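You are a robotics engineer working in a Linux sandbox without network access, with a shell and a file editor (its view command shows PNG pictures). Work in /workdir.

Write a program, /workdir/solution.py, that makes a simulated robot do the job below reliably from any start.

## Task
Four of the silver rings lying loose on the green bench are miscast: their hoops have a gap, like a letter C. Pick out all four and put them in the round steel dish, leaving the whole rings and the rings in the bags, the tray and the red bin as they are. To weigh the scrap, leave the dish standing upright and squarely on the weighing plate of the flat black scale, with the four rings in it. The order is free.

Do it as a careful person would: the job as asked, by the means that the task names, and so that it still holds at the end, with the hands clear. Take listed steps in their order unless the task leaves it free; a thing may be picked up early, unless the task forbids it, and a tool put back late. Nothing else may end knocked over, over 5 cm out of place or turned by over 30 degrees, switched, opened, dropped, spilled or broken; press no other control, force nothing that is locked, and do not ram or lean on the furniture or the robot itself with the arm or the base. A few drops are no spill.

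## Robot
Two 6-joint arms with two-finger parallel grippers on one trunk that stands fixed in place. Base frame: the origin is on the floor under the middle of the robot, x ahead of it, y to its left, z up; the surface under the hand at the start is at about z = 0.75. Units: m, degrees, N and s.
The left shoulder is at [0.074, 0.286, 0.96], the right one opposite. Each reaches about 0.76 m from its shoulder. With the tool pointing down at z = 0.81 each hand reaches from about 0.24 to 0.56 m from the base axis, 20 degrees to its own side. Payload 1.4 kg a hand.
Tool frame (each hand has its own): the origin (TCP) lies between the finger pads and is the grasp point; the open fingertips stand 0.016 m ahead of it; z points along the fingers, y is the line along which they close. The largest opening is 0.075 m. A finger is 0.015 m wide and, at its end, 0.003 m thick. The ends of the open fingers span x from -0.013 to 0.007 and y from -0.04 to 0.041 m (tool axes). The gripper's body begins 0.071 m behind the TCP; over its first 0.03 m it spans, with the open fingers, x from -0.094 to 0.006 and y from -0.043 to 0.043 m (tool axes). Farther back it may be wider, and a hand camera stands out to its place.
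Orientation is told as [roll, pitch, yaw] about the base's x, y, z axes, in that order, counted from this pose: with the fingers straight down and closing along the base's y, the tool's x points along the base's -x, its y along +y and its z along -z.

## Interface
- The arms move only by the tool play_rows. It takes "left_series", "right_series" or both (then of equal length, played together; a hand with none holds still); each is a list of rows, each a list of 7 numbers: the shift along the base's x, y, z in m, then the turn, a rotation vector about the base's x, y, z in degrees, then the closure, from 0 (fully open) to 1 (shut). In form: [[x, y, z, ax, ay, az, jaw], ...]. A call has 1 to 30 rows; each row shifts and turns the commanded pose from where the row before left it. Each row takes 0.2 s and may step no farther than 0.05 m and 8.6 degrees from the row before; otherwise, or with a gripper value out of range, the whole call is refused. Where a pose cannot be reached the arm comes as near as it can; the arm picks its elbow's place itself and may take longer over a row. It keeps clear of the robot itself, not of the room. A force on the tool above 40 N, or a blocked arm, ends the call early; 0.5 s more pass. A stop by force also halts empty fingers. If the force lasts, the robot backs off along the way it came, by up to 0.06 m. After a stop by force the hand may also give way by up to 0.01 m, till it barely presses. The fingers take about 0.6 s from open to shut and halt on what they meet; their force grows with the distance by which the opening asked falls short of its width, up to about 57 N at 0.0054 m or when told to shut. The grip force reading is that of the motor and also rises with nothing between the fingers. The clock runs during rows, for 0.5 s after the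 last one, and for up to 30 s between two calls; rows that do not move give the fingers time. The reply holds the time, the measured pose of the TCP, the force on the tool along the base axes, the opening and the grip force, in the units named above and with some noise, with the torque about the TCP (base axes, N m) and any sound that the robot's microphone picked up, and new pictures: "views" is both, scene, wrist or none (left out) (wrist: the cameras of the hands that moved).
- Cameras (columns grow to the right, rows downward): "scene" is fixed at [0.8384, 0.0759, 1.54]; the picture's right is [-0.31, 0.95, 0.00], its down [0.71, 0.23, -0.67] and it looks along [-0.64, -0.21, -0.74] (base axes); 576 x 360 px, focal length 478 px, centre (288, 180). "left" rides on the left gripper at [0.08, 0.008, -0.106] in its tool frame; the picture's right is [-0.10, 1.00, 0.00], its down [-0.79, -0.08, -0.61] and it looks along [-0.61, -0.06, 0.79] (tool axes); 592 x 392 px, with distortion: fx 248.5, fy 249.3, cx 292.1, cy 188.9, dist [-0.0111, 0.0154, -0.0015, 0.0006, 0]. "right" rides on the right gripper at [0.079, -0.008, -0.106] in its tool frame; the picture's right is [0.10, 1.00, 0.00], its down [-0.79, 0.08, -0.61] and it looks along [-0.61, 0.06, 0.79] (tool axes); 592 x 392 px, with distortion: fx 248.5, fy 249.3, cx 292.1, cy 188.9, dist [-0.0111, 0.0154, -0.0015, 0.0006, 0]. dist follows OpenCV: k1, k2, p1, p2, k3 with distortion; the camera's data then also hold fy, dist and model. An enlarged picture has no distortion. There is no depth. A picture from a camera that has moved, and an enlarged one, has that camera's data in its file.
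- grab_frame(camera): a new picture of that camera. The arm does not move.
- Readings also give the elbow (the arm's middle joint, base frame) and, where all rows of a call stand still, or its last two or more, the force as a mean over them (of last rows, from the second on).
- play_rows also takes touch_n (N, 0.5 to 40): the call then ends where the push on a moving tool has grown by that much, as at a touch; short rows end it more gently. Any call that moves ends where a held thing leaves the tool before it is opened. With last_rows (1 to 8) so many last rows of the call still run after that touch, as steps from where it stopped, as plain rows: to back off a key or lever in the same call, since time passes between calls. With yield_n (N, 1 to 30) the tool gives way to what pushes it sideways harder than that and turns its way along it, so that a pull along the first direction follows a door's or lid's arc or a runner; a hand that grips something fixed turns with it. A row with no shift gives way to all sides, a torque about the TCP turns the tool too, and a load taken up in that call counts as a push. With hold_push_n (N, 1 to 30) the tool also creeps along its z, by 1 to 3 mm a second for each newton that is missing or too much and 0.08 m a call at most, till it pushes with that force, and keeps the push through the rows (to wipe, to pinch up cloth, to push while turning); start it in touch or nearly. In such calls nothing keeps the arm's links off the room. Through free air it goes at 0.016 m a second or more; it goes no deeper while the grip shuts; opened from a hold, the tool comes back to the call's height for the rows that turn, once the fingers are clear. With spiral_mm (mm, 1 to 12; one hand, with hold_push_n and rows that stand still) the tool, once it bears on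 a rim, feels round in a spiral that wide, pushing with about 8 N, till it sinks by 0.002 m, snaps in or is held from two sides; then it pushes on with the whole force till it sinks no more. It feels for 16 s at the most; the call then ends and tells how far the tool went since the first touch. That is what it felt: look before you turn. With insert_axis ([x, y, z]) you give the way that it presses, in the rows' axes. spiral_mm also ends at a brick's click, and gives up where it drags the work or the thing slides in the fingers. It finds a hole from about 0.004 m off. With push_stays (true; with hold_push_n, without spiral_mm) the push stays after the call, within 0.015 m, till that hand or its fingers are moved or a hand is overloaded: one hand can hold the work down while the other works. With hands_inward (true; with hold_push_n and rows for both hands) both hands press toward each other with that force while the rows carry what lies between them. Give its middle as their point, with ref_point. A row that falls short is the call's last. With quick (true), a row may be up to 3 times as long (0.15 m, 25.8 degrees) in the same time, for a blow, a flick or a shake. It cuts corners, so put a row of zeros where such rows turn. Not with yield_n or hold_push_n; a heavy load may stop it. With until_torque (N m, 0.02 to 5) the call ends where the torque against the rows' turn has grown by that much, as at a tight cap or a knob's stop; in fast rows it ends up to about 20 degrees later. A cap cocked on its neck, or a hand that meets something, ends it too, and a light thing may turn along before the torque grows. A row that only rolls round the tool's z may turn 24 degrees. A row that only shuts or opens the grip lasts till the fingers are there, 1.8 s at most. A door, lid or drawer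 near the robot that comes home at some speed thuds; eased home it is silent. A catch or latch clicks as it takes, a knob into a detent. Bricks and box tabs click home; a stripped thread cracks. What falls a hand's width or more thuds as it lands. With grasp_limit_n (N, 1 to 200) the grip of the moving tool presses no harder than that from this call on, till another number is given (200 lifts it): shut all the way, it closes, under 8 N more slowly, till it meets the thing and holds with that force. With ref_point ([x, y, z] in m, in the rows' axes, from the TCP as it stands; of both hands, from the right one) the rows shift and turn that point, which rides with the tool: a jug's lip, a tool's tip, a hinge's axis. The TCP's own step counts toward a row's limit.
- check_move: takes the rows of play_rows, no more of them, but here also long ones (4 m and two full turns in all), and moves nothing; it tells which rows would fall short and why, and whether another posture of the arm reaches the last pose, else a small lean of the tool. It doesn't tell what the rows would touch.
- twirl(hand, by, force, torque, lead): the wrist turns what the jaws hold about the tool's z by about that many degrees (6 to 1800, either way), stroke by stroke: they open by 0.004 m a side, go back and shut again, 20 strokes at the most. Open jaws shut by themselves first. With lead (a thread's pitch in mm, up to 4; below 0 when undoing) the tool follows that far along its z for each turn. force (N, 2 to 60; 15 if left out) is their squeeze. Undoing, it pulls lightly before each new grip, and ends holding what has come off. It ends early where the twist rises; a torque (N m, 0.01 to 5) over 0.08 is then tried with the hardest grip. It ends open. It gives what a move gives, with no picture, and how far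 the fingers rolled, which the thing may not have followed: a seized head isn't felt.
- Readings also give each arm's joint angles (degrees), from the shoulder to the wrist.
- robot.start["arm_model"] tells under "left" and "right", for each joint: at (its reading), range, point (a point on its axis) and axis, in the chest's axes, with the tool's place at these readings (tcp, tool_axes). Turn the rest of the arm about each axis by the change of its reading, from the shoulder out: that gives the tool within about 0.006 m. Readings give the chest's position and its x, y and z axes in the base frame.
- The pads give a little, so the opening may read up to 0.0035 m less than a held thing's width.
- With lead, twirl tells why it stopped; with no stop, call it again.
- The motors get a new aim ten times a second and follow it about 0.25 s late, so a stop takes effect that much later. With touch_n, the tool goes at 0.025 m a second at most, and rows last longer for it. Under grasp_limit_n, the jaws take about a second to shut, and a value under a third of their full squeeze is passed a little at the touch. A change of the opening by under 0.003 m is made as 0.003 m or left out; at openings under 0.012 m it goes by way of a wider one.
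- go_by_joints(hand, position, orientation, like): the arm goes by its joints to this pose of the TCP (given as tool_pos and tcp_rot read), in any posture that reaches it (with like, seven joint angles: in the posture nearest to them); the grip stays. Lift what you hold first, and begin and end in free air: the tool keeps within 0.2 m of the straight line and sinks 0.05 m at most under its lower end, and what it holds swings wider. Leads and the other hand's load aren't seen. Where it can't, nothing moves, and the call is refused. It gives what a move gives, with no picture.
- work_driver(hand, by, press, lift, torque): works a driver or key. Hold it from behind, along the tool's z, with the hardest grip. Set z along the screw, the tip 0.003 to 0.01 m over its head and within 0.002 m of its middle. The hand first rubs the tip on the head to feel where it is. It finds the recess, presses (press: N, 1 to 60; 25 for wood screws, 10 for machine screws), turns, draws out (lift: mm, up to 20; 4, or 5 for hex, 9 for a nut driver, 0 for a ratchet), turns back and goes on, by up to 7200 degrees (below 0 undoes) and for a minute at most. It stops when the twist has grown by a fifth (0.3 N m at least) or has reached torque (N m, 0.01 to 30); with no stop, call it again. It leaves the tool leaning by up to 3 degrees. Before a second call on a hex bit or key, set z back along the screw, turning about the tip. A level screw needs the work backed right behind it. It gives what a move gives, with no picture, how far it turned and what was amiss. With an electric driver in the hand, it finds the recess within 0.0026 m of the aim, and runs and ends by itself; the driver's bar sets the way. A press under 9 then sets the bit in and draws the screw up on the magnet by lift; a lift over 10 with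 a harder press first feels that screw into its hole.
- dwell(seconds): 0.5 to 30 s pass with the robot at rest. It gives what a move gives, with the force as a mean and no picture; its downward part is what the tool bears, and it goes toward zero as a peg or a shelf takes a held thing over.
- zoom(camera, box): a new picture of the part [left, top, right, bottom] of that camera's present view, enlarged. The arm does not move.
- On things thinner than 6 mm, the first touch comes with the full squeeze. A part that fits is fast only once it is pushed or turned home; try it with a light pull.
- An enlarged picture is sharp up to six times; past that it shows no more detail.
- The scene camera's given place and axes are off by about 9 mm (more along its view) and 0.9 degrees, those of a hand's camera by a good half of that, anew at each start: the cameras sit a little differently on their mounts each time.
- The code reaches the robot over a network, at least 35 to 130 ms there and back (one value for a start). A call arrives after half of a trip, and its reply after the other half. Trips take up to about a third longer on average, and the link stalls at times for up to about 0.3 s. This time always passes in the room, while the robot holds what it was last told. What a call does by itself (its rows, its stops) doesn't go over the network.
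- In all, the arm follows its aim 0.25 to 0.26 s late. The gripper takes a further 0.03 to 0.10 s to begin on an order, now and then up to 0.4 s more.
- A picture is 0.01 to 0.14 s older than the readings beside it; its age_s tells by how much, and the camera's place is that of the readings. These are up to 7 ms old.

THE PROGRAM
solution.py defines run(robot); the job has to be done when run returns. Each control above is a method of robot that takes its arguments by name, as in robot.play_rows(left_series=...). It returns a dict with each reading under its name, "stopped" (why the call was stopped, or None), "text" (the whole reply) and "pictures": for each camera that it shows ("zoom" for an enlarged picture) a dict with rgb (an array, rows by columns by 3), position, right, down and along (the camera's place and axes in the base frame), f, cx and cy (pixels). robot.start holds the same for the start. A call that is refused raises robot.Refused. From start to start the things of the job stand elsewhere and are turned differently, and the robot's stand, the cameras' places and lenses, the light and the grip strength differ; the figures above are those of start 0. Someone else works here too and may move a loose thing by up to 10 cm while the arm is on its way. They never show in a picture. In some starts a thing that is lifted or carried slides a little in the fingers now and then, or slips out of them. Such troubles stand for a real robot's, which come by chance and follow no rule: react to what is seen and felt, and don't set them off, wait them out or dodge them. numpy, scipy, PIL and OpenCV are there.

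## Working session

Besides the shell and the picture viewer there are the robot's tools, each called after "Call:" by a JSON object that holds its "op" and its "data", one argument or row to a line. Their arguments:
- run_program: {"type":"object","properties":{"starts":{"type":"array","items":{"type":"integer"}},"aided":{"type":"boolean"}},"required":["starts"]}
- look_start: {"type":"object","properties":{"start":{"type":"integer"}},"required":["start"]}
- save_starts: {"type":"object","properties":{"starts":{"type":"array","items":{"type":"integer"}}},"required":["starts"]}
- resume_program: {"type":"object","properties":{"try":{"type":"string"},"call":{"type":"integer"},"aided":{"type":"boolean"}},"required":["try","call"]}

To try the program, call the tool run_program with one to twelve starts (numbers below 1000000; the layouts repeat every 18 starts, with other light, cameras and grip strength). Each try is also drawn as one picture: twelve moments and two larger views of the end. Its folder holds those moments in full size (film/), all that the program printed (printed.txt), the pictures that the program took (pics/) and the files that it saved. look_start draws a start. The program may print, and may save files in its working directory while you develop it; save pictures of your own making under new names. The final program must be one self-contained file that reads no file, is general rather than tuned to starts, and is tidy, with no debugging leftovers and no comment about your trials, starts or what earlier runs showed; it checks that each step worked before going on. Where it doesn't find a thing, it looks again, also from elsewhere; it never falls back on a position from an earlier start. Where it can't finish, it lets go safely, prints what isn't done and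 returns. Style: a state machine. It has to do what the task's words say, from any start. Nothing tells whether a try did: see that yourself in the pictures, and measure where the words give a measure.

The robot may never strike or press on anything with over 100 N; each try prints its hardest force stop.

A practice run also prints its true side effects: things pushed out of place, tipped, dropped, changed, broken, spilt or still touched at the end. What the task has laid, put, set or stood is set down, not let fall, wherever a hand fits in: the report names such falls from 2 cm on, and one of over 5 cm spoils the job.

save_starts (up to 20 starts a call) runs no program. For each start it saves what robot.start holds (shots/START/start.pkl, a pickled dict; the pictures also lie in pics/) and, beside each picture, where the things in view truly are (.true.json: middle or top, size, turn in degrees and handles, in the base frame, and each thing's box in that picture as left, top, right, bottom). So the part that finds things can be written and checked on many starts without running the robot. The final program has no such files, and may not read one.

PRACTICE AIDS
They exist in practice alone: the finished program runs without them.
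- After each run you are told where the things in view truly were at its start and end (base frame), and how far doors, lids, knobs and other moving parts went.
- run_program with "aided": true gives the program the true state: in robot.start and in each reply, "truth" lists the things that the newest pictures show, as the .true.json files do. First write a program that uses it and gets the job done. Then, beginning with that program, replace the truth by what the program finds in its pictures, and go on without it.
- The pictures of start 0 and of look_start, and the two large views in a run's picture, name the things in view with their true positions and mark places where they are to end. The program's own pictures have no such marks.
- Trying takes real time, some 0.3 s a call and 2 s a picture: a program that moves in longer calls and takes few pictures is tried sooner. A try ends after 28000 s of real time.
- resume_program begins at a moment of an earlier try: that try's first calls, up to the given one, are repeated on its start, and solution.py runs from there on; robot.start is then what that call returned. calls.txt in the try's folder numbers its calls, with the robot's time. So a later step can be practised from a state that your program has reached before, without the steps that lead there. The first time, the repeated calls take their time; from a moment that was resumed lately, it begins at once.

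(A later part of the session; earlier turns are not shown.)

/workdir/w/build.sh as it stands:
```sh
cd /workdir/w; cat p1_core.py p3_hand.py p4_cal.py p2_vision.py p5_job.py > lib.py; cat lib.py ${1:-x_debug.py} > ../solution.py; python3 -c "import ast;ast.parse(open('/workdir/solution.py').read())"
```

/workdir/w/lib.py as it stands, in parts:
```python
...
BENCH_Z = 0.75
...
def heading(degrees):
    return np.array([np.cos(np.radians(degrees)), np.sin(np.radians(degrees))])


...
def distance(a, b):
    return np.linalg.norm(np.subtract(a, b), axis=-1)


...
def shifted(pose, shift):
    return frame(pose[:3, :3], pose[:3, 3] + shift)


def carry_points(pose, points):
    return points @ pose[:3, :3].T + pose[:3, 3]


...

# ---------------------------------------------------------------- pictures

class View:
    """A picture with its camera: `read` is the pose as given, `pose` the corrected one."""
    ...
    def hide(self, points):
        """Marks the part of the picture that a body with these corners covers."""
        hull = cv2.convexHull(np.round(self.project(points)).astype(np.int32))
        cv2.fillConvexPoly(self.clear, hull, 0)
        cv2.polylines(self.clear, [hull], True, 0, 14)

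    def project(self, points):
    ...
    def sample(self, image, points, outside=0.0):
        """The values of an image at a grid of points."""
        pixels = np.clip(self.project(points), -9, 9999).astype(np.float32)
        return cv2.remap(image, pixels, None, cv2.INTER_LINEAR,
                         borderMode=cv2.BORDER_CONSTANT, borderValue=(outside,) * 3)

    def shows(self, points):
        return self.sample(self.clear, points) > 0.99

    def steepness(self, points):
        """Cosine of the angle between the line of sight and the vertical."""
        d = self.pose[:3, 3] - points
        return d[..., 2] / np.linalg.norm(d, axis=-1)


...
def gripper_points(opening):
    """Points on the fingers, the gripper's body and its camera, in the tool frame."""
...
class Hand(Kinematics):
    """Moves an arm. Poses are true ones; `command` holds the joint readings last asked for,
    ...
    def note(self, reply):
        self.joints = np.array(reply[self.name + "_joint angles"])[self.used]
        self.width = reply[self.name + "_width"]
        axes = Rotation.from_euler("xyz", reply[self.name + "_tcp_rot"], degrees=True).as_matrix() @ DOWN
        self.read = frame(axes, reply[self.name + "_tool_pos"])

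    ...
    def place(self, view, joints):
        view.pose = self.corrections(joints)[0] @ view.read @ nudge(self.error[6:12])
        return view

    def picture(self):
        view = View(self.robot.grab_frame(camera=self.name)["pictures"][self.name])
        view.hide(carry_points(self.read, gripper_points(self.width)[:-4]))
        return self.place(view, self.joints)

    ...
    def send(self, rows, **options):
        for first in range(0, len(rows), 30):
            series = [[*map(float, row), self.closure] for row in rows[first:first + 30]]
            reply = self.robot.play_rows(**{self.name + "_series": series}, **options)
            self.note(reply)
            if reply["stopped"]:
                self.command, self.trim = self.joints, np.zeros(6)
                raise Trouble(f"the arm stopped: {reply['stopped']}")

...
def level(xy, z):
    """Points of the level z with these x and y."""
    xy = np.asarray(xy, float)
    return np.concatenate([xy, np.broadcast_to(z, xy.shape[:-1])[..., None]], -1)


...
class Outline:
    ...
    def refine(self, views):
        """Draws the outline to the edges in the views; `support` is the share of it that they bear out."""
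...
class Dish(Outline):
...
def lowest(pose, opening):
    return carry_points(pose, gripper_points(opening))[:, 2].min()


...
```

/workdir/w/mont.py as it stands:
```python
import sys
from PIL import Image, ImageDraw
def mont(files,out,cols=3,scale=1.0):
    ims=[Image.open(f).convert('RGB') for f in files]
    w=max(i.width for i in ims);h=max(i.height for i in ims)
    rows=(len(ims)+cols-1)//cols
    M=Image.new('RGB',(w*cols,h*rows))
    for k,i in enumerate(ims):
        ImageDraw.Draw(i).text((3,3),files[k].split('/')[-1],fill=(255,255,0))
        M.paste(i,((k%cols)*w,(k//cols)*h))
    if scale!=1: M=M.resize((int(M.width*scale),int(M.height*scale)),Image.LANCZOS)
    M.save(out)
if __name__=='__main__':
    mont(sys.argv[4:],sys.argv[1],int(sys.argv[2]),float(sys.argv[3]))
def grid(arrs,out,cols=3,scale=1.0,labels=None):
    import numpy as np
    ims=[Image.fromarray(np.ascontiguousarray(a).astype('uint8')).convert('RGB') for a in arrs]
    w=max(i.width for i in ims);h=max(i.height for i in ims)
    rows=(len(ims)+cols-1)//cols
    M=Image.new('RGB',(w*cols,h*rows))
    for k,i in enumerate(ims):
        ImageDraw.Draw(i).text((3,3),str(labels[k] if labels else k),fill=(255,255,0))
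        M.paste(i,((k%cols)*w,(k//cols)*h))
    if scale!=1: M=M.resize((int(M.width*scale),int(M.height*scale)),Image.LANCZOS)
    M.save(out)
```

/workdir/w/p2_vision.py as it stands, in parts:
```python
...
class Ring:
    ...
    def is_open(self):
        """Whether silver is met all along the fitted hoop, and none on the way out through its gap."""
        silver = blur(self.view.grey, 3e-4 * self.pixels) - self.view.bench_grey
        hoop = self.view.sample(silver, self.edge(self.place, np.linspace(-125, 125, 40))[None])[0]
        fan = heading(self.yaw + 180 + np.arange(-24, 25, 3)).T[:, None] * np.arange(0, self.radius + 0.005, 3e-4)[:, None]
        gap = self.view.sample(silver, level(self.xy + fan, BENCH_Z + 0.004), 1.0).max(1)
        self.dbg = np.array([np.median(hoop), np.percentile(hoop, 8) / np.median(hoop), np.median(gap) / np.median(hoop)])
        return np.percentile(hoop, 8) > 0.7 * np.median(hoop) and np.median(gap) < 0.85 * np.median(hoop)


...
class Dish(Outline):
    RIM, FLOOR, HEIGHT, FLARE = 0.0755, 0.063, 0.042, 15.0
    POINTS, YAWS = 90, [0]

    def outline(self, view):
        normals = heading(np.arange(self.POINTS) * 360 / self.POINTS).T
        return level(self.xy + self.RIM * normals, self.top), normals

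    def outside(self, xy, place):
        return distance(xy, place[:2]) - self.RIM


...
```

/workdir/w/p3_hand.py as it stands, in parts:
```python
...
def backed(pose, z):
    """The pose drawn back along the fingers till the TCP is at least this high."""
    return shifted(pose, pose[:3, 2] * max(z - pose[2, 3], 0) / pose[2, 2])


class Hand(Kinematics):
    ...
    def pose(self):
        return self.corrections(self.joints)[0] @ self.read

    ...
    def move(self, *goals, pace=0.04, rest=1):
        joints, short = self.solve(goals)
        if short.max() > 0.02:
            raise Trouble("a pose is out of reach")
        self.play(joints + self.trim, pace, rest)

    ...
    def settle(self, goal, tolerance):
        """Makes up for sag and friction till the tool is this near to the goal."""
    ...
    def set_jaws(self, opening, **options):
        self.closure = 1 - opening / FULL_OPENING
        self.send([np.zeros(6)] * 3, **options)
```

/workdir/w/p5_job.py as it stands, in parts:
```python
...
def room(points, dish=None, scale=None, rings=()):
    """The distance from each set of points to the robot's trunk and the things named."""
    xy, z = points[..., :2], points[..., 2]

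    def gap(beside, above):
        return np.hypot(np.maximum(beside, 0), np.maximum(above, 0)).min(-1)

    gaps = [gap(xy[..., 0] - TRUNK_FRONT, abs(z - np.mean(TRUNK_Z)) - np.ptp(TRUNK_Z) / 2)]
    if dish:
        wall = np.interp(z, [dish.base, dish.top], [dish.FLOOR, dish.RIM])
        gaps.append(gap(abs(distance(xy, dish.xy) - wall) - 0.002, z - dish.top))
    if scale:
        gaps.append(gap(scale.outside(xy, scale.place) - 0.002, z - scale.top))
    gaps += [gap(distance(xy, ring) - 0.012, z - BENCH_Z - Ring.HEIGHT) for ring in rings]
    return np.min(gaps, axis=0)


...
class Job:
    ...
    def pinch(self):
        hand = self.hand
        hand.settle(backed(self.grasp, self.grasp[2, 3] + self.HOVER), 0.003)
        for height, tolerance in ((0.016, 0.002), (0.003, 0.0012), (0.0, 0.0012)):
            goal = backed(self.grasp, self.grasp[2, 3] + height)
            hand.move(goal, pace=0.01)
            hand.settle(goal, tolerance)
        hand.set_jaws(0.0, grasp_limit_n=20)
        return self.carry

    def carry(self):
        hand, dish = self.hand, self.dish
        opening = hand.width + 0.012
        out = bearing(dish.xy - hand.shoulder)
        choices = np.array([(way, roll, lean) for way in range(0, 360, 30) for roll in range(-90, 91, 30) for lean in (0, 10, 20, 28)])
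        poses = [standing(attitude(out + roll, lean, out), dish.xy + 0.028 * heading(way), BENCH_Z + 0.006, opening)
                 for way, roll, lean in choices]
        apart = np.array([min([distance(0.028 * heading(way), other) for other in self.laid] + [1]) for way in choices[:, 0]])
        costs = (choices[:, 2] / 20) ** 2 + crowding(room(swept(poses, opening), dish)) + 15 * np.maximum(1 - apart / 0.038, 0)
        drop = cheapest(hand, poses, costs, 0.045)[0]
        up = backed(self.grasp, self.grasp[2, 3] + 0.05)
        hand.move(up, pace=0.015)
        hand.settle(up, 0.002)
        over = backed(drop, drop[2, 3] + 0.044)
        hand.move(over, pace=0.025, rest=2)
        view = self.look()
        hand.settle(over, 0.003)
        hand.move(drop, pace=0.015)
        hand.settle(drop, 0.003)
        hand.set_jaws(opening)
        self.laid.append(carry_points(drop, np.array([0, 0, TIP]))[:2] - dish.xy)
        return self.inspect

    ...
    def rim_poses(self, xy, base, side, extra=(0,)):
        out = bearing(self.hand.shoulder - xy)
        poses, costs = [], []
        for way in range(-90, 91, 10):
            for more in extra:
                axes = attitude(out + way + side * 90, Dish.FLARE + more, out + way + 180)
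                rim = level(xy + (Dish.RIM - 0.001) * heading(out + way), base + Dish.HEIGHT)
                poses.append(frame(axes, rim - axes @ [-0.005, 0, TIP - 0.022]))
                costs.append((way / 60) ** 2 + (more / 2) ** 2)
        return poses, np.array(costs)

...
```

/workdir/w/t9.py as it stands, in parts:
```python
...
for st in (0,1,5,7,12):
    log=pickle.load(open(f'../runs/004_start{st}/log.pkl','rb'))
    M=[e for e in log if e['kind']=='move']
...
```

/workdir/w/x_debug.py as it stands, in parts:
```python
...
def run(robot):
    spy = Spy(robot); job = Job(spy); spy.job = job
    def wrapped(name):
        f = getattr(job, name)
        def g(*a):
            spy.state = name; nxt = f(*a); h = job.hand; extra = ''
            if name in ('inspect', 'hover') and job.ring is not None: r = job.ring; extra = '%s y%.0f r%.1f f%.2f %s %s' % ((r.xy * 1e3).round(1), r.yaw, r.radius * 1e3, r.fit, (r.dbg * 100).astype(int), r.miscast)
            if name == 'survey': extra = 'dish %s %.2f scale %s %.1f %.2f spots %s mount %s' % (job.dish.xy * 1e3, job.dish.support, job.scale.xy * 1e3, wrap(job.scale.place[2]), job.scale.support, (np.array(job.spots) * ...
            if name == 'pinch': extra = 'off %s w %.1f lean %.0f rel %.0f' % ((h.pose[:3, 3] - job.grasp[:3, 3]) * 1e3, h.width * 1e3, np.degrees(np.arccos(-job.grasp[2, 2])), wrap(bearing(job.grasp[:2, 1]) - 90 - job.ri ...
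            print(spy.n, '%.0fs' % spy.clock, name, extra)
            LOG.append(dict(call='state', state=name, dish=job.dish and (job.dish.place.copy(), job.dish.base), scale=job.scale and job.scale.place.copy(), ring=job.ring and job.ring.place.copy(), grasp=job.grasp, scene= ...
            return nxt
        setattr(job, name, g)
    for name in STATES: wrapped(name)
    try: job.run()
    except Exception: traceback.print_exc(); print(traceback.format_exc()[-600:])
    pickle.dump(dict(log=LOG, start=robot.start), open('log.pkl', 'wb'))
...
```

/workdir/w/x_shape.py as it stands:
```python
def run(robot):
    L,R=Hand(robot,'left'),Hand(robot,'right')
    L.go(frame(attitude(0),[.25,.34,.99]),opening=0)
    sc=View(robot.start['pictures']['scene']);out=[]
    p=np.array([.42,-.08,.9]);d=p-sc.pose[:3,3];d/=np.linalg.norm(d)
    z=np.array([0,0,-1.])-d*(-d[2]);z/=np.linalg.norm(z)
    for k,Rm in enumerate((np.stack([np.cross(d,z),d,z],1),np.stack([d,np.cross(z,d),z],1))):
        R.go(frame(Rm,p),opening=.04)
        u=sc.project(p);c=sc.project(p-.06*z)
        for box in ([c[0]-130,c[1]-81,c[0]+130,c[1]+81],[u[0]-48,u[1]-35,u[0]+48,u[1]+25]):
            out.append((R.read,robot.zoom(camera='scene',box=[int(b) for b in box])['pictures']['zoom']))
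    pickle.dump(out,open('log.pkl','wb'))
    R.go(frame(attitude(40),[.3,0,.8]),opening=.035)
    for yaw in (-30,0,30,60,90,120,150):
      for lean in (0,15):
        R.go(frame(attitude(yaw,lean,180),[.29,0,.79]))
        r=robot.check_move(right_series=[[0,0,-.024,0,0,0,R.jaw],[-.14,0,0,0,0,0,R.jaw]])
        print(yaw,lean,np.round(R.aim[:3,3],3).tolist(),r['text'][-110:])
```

Call:
{"op": "run_program", "data": {
  "starts": [2],
  "aided": true
}}

```text
start 2: the program ran to its end; ended at 180 s after 103 calls; force stops 0; side effects: weighing dish is still touched; picture: runs/006_start2/film.png
truly, at the start (base frame, m): miscast open ring middle [0.365, -0.176, 0.754], turned -20.0 degrees; steel weighing dish middle [0.528, -0.175, 0.771], turned -94.0 degrees; miscast open ring middle [0.379, 0.001, 0.754], turned 177.0 degrees; miscast open ring middle [0.41, -0.089, 0.754], turned -177.0 degrees; miscast open ring middle [0.263, 0.124, 0.754], turned -44.0 degrees; bench scale pan top [0.462, 0.13, 0.768], turned 90.0 degrees; slim ring middle [0.39, -0.249, 0.752], turned 90.0 degrees; bench scale middle [0.48, 0.13, 0.759], turned 90.0 degrees; small signet ring middle [0.568, -0.383, 0.755], turned -38.0 degrees; slim ring middle [0.586, -0.369, 0.756], turned -109.0 degrees; slim ring middle [0.556, -0.411, 0.752], turned 112.0 degrees; small signet ring middle [0.598, -0.365, 0.753], turned 124.0 degrees; small signet ring middle [0.597, -0.373, 0.762], turned -27.0 degrees; bench scale tare button middle [0.566, 0.185, 0.769], slid to -0.0 (shut 0.0, open 0.002); slim ring middle [0.586, -0.391, 0.752], turned 34.0 degrees; small signet ring middle [0.593, -0.391, 0.756], turned -161.0 degrees
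truly, at the end (base frame, m): miscast open ring middle [0.492, -0.194, 0.768], turned -20.0 degrees; steel weighing dish middle [0.527, -0.174, 0.771], turned -94.0 degrees; miscast open ring middle [0.527, -0.145, 0.768], turned 135.0 degrees; miscast open ring middle [0.528, -0.201, 0.768], turned -135.0 degrees; miscast open ring middle [0.263, 0.124, 0.754], turned -44.0 degrees; bench scale pan top [0.462, 0.13, 0.768], turned 90.0 degrees; slim ring middle [0.39, -0.249, 0.752], turned 90.0 degrees; domed ring middle [0.623, -0.351, 0.758], turned 106.0 degrees; small signet ring middle [0.598, -0.365, 0.753], turned 124.0 degrees; slim ring middle [0.586, -0.369, 0.756], turned -109.0 degrees; small signet ring middle [0.698, -0.168, 0.756], turned 47.0 degrees; small signet ring middle [0.635, -0.354, 0.753], turned 161.0 degrees; small signet ring middle [0.608, -0.373, 0.756], turned 107.0 degrees; small signet ring middle [0.597, -0.373, 0.762], turned -27.0 degrees; small signet ring middle [0.568, -0.383, 0.755], turned -38.0 degrees; small signet ring middle [0.643, -0.351, 0.758], turned -121.0 degrees
truly, parts that move: bench scale tare button slides from 0 (shut) to 2 (open) mm: -0 at the start, -0 to -0 on the way, -0 at the end
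3 7s map_bench 
16 33s survey dish [ 523.  -173.1] 1.00 scale [478.5 131.9] -0.6 1.00 spots [[262, 126], [377, 3], [361, -171], [383, -241], [408, -84], [633, 73], [649, 99], [563, 264]] mount [ -7.5   0.8 -10.6]
19 45s inspect [261.2 129.6] y315 r8.2 f0.40 [43 97  5] True
22 49s hover [261.7 130. ] y315 r8.1 f0.35 [ 43  80 111] False
25 55s inspect [ 362.6 -173.3] y340 r9.2 f0.39 [47 92 12] True
28 63s hover [ 360.8 -173. ] y340 r9.3 f0.47 [47 93  0] True
37 75s pinch off [-1.4 -1.  -2.3] w 19.3 lean 0 rel 0
50 97s carry 
53 101s inspect [378.    4.7] y176 r9.3 f0.41 [45 98 13] True
56 106s hover [377.4   4.2] y177 r9.3 f0.40 [44 76  1] True
61 115s pinch off [-0.5  0.7 -2. ] w 19.1 lean 0 rel -0
73 133s carry 
76 138s inspect [ 385.5 -248.1] y341 r8.9 f0.40 [ 46  76 103] False
79 142s inspect [408.9 -86.4] y183 r10.8 f0.43 [43 97  5] True
82 147s hover [409.5 -87.6] y183 r10.9 f0.39 [42 82  8] True
91 160s pinch off [-1.4 -0.1 -2.1] w 22.2 lean 9 rel 0
103 180s carry 
Traceback (most recent call last):
  File "solution.py", line 938, in run
    try: job.run()
         ~~~~~~~^^
  File "solution.py", line 708, in run
    state = state()
  File "solution.py", line 929, in g
    spy.state = name; nxt = f(*a); h = job.hand; extra = ''
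                            ~^^^^
  File "solution.py", line 788, in inspect
    view = self.look_at(level(spot, Ring.MIDDLE_Z), 0.22)
  File "solution.py", line 753, in look_at
    hand.travel(cheapest(hand, poses, costs)[0], FULL_OPENING)
                ~~~~~~~~^^^^^^^^^^^^^^^^^^^^
  File "solution.py", line 681, in cheapest
    raise Trouble("no free pose is in reach")
<run_path>.Trouble: no free pose is in reach
n()
         ~~~~~~~^^
  File "solution.py", line 708, in run
    state = state()
  File "solution.py", line 929, in g
    spy.state = name; nxt = f(*a); h = job.hand; extra = ''
                            ~^^^^
  File "solution.py", line 788, in inspect
    view = self.look_at(level(spot, Ring.MIDDLE_Z), 0.22)
  File "solution.py", line 753, in look_at
    hand.travel(cheapest(hand, poses, costs)[0], FULL_OPENING)
                ~~~~~~~~^^^^^^^^^^^^^^^^^^^^
  File "solution.py", line 681, in cheapest
    raise Trouble("no free pose is in reach")
<run_path>.Trouble: no free pose is in reach
```

```bash
cd /workdir/w; cat > lv.py <<'E'
import pickle,sys,glob
from lib import *
from mont import grid
np.set_printoptions(precision=1,suppress=True,linewidth=200)
class Rb: pass
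def load(run):
    d=pickle.load(open(sorted(glob.glob(f'/workdir/runs/{run}*/log.pkl'))[-1],'rb'));rb=Rb();rb.start=d['start']
    return d['log'],Hand(rb,'right')
def pic(e): return list(e['reply']['pictures'].values())[0]
def pics(log): return [e for e in log if e['call'] in('grab_frame','zoom')]
def view(e,h,log=None):
    v=View(pic(e));h.error=e['error']
    if log:
        later=[x for x in log if x.get('n',0)>e['n']]
        if later and e['state']!='survey': h.error=later[0]['error']
        if e['state']=='survey': h.error=[x for x in later if x['state']!='survey'][0]['error']
    if e['kw']['camera']=='scene':
        v.pose=[x for x in log[log.index(e):] if x['call']=='state'][0]['scene'];return v
    if e['call']=='grab_frame': v.hide(carry_points(v.read@np.linalg.inv(h.mount),gripper_points(e['width'])[:-4]))
    return h.place(v,e['joints'])
if __name__=='__main__':
    log,h=load(sys.argv[1]);P=pics(log)
    if len(sys.argv)>2 and sys.argv[2]=='moves':
        a,b=int(sys.argv[3]),int(sys.argv[4])
        for e in log:
            if a<=e.get('n',-1)<=b and e['call']=='play_rows':
                r=e['reply'];h.error=e['error'];h.note(r);p=h.pose
                print(e['n'],e['state'],len(e['kw'].get('right_series',[])),'pos',p[:3,3]*1e3,'low %.1f'%(lowest(p,h.width)*1e3),'q-c',h.joints-e['command'],'F',np.array(r['right_ft_force']),'w %.1f g %.0f'%(h.width*1e3,r['right_grip_force']),r['stopped'] or '')
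    else:
        if len(sys.argv)>2: ns=eval(sys.argv[2]);P=[e for e in P if e['n'] in ns]
        cols=int(sys.argv[3]) if len(sys.argv)>3 else 3
        grid([pic(e)['rgb'] for e in P],'/workdir/w/a.png',cols,min(1,3/cols),['%d %s'%(e['n'],e['state']) for e in P])
E
python3 lv.py 006 moves 26 62; python3 lv.py 006 '[5,7,9,11,13,15,6,8,10,12,14,16,21,22,27,28,43,44,45,46,96,97,98,99]' 4
```

```text
26 hover 29 pos [ 363.4 -171.2  800.3] low 784.1 q-c [ 0.2 -0.9 -0.4  0.6 -0.  -0.4] F [-1.3  0.6  1.3] w 36.0 g 0 
29 pinch 3 pos [ 359.3 -173.6  792.9] low 776.9 q-c [ 0.1 -0.9 -0.   0.1  0.  -0.3] F [-0.5  0.3  1.7] w 36.0 g 0 
30 pinch 4 pos [ 358.6 -174.4  781.2] low 765.1 q-c [ 0.1 -1.1  0.3  0.   0.  -0.3] F [ 0.1 -0.4  1.5] w 36.0 g 0 
31 pinch 2 pos [ 357.3 -174.4  780. ] low 763.9 q-c [ 0.  -1.   0.8 -0.2  0.1 -0.1] F [-2.8 -2.8 -0.4] w 36.0 g 0 
32 pinch 2 pos [ 361.6 -172.   782.1] low 766.0 q-c [ 0.1 -0.8  0.3 -0.   0.2  0.1] F [-2.6 -0.2  1.5] w 36.0 g 0 
33 pinch 4 pos [ 363.7 -171.4  770.6] low 754.6 q-c [ 0.1 -0.8 -0.2  0.3  0.2  0.1] F [ 0.8 -0.7  2. ] w 36.0 g 0 
34 pinch 2 pos [ 360.5 -172.5  768.3] low 752.2 q-c [ 0.1 -0.5 -0.5  0.5  0.3  0.3] F [-0.7 -0.9  1.6] w 36.0 g 0 
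35 pinch 2 pos [ 360.9 -172.5  767.5] low 751.5 q-c [ 0.1 -0.7 -0.6  0.9  0.3  0.4] F [ 0.6 -0.5  1.4] w 36.0 g 0 
36 pinch 2 pos [ 359.7 -172.7  765.3] low 749.3 q-c [ 0.1 -0.6 -0.6  0.8  0.4  0.4] F [1.  0.  2.8] w 36.0 g 0 
37 pinch 3 pos [ 358.5 -173.6  763.7] low 747.6 q-c [ 0.  -0.6 -0.2  0.4  0.3  0.3] F [-0.7  0.7  1.4] w 19.3 g 16 
38 carry 8 pos [ 357.1 -174.4  807.6] low 791.4 q-c [-0.   0.5 -0.1  0.   0.2  0. ] F [ 4.7  0.9 -1.6] w 19.3 g 15 
39 carry 3 pos [ 357.7 -173.7  813.8] low 797.7 q-c [-0.   0.7  0.   0.1  0.2 -0. ] F [ 1.2  0.2 -2.6] w 19.3 g 16 
40 carry 2 pos [ 358.9 -173.   815.9] low 799.8 q-c [-0.   0.8 -0.   0.4  0.2 -0.1] F [ 2.8  0.8 -3.6] w 19.3 g 16 
41 carry 21 pos [ 496.8 -170.4  824.8] low 808.4 q-c [ 0.2 -0.9  0.6 -0.5  0.2 -0.4] F [-5.7 -0.5 -0.3] w 19.3 g 16 
43 carry 3 pos [ 494.4 -173.4  818.1] low 802.0 q-c [ 0.  -1.   0.6 -0.4  0.2 -0.4] F [-1.9  0.3 -0.4] w 19.3 g 16 
44 carry 7 pos [ 496.3 -172.2  777.8] low 761.8 q-c [ 0.1 -0.9 -0.4  0.6  0.2 -0. ] F [ 0.2 -0.3  3.2] w 19.3 g 16 
45 carry 3 pos [ 496.3 -172.   777.4] low 761.4 q-c [ 0.  -1.2 -1.3  1.4  0.2  0.3] F [3.7 0.8 5.5] w 19.3 g 16 
46 carry 2 pos [ 495.9 -172.1  777.3] low 761.1 q-c [-0.  -1.9 -1.   1.2 -0.3  0.2] F [1.7 0.  5.7] w 19.3 g 16 
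47 carry 2 pos [ 496.  -172.2  777.1] low 761.0 q-c [-0.2 -2.4 -1.   1.3 -0.5  0.1] F [0.8 0.8 6.4] w 19.3 g 15 
48 carry 2 pos [ 495.7 -171.7  776.8] low 760.6 q-c [-0.2 -3.  -0.9  1.2 -0.9  0. ] F [ 0.6 -1.2  8.3] w 19.3 g 16 
49 carry 2 pos [ 495.7 -171.6  776.3] low 760.2 q-c [-0.3 -3.4 -1.1  1.4 -1.2 -0. ] F [-1.4 -0.5  9.1] w 19.3 g 15 
50 carry 3 pos [ 499.1 -168.8  776.5] low 760.0 q-c [-0.2 -3.3 -1.3  0.8 -1.5  0.1] F [-1.6 -1.7 11.4] w 31.3 g 0 
51 inspect 15 pos [399.   -3.6 859.3] low 843.0 q-c [ 0.2  0.8 -0.6  0.3 -0.4  0. ] F [ 4.6  2.5 -0.8] w 75.0 g 0 
54 hover 13 pos [378.8   5.  801.9] low 785.7 q-c [-0.2 -0.9 -0.2  0.5 -0.2  0.1] F [-0.2 -0.8  2.2] w 36.5 g 0 
57 pinch 3 pos [376.2   4.1 792.4] low 776.3 q-c [-0.2 -0.8  0.2  0.1 -0.1  0.2] F [-2.3 -3.   1.2] w 36.5 g 0 
58 pinch 4 pos [376.9   5.  782.6] low 766.6 q-c [-0.1 -0.9 -0.2  0.4 -0.1  0.2] F [1.1 0.1 1.5] w 36.5 g 0 
59 pinch 4 pos [376.1   4.9 769.5] low 753.5 q-c [-0.  -1.  -0.1  0.4 -0.1  0.2] F [0.9 0.5 1.5] w 36.5 g 0 
60 pinch 2 pos [376.5   4.9 765.7] low 749.7 q-c [-0.  -0.8 -0.2  0.5 -0.1  0.1] F [-0.7 -1.   2.2] w 36.5 g 0 
61 pinch 3 pos [375.9   5.  764. ] low 748.0 q-c [-0.  -0.6 -0.2  0.4 -0.2  0. ] F [-3.7 -3.7  2.8] w 19.1 g 16 
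62 carry 7 pos [372.3   1.8 800.9] low 784.5 q-c [-0.   0.9  0.4 -0.2 -0.2  0.1] F [ 0.2 -0.5 -1.8] w 19.1 g 16 
```

View /workdir/w/a.png

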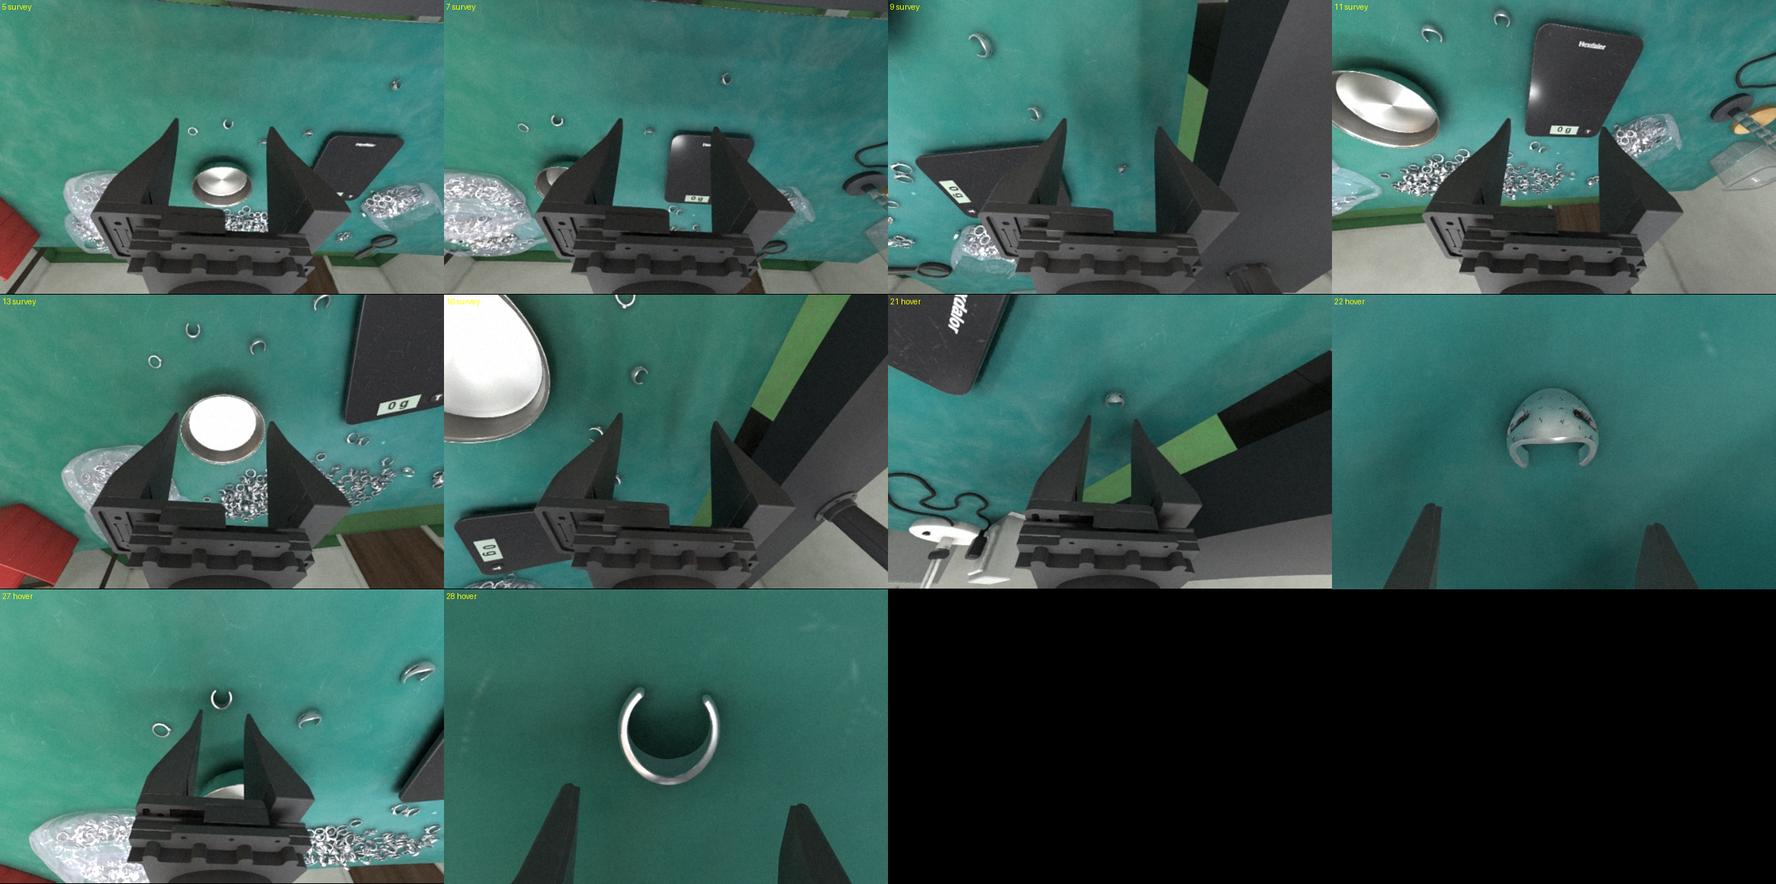

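```bash
cd /workdir/w; cat > t11.py <<'E'
from lv import *
log,h=load('006');P=pics(log)
V=[view(e,h,log) for e in P if e['n'] in (11,13,15,5,42,27)]
d=Dish([.523,-.173,0]).refine(V);print(d.xy*1e3,d.support)
# floor edge: brightness drop along radius, sampled at z=0.764
A=[]
for v in V:
    a=np.arange(0,360,2);r=np.arange(.04,.095,.00025)
    g=level(d.xy+heading(a).T[None]*r[:,None,None],.764)
    A.append(cv2.resize(v.sample(v.rgb,g),None,fx=3,fy=2))
    for rr in (.05,.06,.07,.08): cv2.line(A[-1],(0,int((rr-.04)/.00025*2)),(20,int((rr-.04)/.00025*2)),(255,0,0))
grid(A,'a.png',3)
E_=[]
for v in V:
    a=np.arange(0,360,4);r=np.arange(.048,.074,.00025)
    g=level(d.xy+heading(a).T[:,None]*r[None,:,None],.764)
    p=v.sample(v.light,g);dr=p[:,:-6]-p[:,6:];k=dr.argmax(1);ok=(dr.max(1)>40)&v.shows(g).all(1)
    pts=g[np.arange(len(a)),k+3];t=((v.pose[:2,3]-pts[:,:2])*heading(a).T).sum(1)/(v.pose[2,3]-.764)
    ok&=t<.25
    E_+=list(zip(pts[ok],[v.pose[:3,3]]*ok.sum()))
X=np.array([e[0] for e in E_]);C=np.array([e[1] for e in E_])
def f(x): return distance((C+(X-C)*((x[1]-C[:,2])/(X[:,2]-C[:,2]))[:,None])[:,:2],d.xy)-x[0]
o=least_squares(f,[.06,.764],loss='cauchy',f_scale=.0005);print(o.x*1e3,np.median(abs(o.fun))*1e3,len(X))
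B=[]
for st in (4,13,11,6):
    s=pickle.load(open(f'../shots/{st}/start.pkl','rb'))
E
python3 t11.py; cat > t12.py <<'E'
from lv import *
A=[]
for st in (0,1,5,7,12):
    log=pickle.load(open(f'../runs/004_start{st}/log.pkl','rb'))
    c=np.array([t for t in log[[e['kind'] for e in log].index('scene')]['start']['truth'] if 'dish' in t['name']][0]['centre'])
    for e in log:
        if e['kind']=='look':
            v=View(e['pic']);v.pose=e['pose']
            if v.steepness(c)<.55 and v.shows(c[None,None])[0,0] and abs(v.project(c)[0]-296)>110 and abs(v.project(c)[0]-296)<250: A.append(cv2.resize(cv2.getRectSubPix(v.rgb,(150,100),tuple(map(float,v.project(c)))),None,fx=3,fy=3,interpolation=cv2.INTER_CUBIC).clip(0,255))
grid(A[:8],'b.png',4)
E
python3 t12.py
```

```text
[ 522.4 -172.3] 0.8444444444444444
[ 65.5 760.7] 1.1842096701668858 79
```

View /workdir/w/a.png

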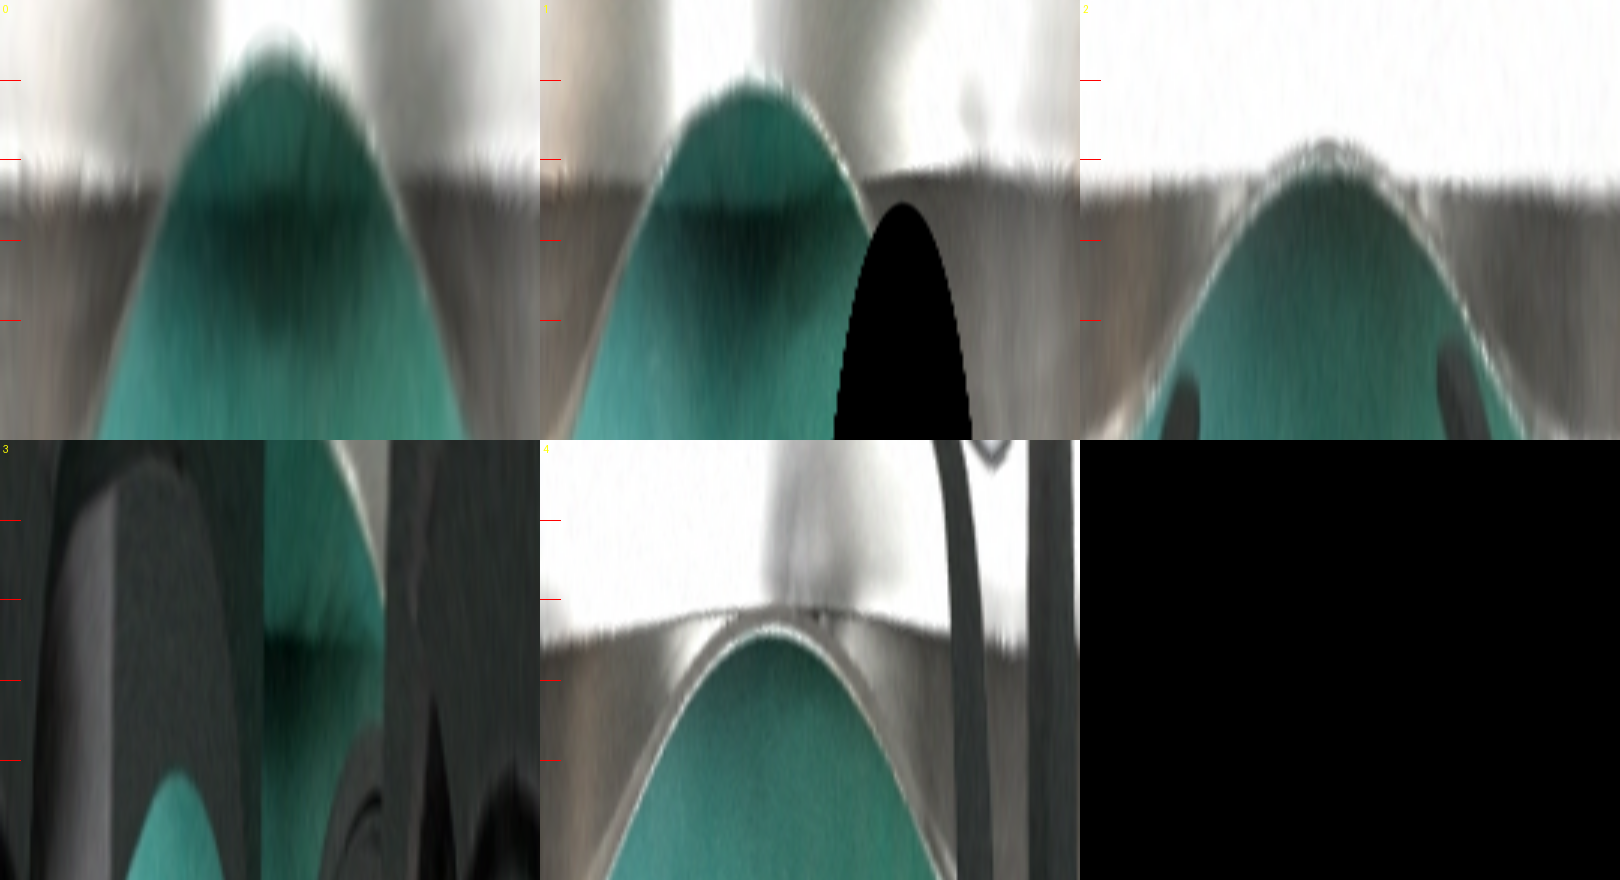

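View /workdir/w/b.png

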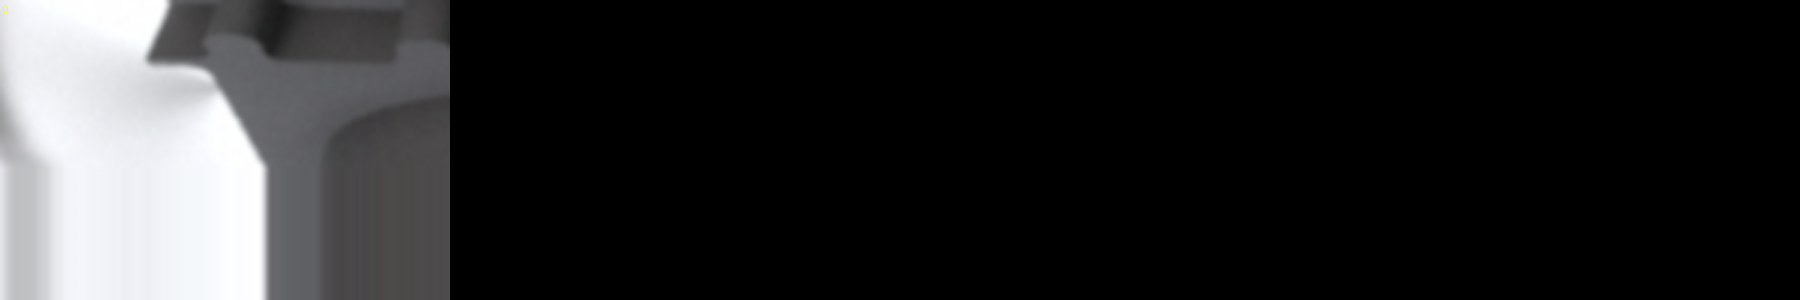

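```bash
cd /workdir/w; python3 - <<'E'
s=open('p2_vision.py').read()
s=s.replace("RIM, FLOOR, HEIGHT, FLARE = 0.0755, 0.063, 0.042, 15.0","RIM, FLOOR, HEIGHT, FLOOR_HEIGHT, FLARE = 0.0755, 0.064, 0.042, 0.014, 17.0")
s=s.replace('''        fan = heading(self.yaw + 180 + np.arange(-24, 25, 3)).T[:, None] * np.arange(0, self.radius + 0.005, 3e-4)[:, None]
''','''        outward = np.arange(0.6 * self.radius, self.radius + 0.005, 3e-4)
        fan = heading(self.yaw + 180 + np.arange(-24, 25, 3)).T[:, None] * outward[:, None]
''')
open('p2_vision.py','w').write(s)
s=open('p5_job.py').read()
s=s.replace("wall = np.interp(z, [dish.base, dish.top], [dish.FLOOR, dish.RIM])","wall = np.interp(z, [dish.base + dish.FLOOR_HEIGHT, dish.top], [dish.FLOOR, dish.RIM])")
s=s.replace('''((0.016, 0.002), (0.003, 0.0012), (0.0, 0.0012)):''','''((0.016, 0.0025), (0.003, 0.0015)):''')
s=s.replace('''        hand.set_jaws(0.0, grasp_limit_n=20)''','''        hand.move(shifted(goal, [0, 0, -0.010]), pace=0.005, rest=3)
        print('   touch %.1f' % (lowest(hand.pose, hand.width) * 1e3))
        hand.set_jaws(0.0, grasp_limit_n=20)''')
s=s.replace("dish.xy + 0.028 * heading(way), BENCH_Z + 0.006, opening)","dish.xy + 0.028 * heading(way), dish.base + dish.FLOOR_HEIGHT + 0.003, opening)")
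s=s.replace("over = backed(drop, drop[2, 3] + 0.044)","over = backed(drop, drop[2, 3] + 0.033)")
s=s.replace("        hand.settle(drop, 0.003)\n","")
s=s.replace("TIP - 0.022]","TIP - 0.019]")
open('p5_job.py','w').write(s)
E
sed -i "s/except Exception: traceback.print_exc(); print/except Exception: print/" x_debug.py; sh build.sh
```

```text
(no output)
```

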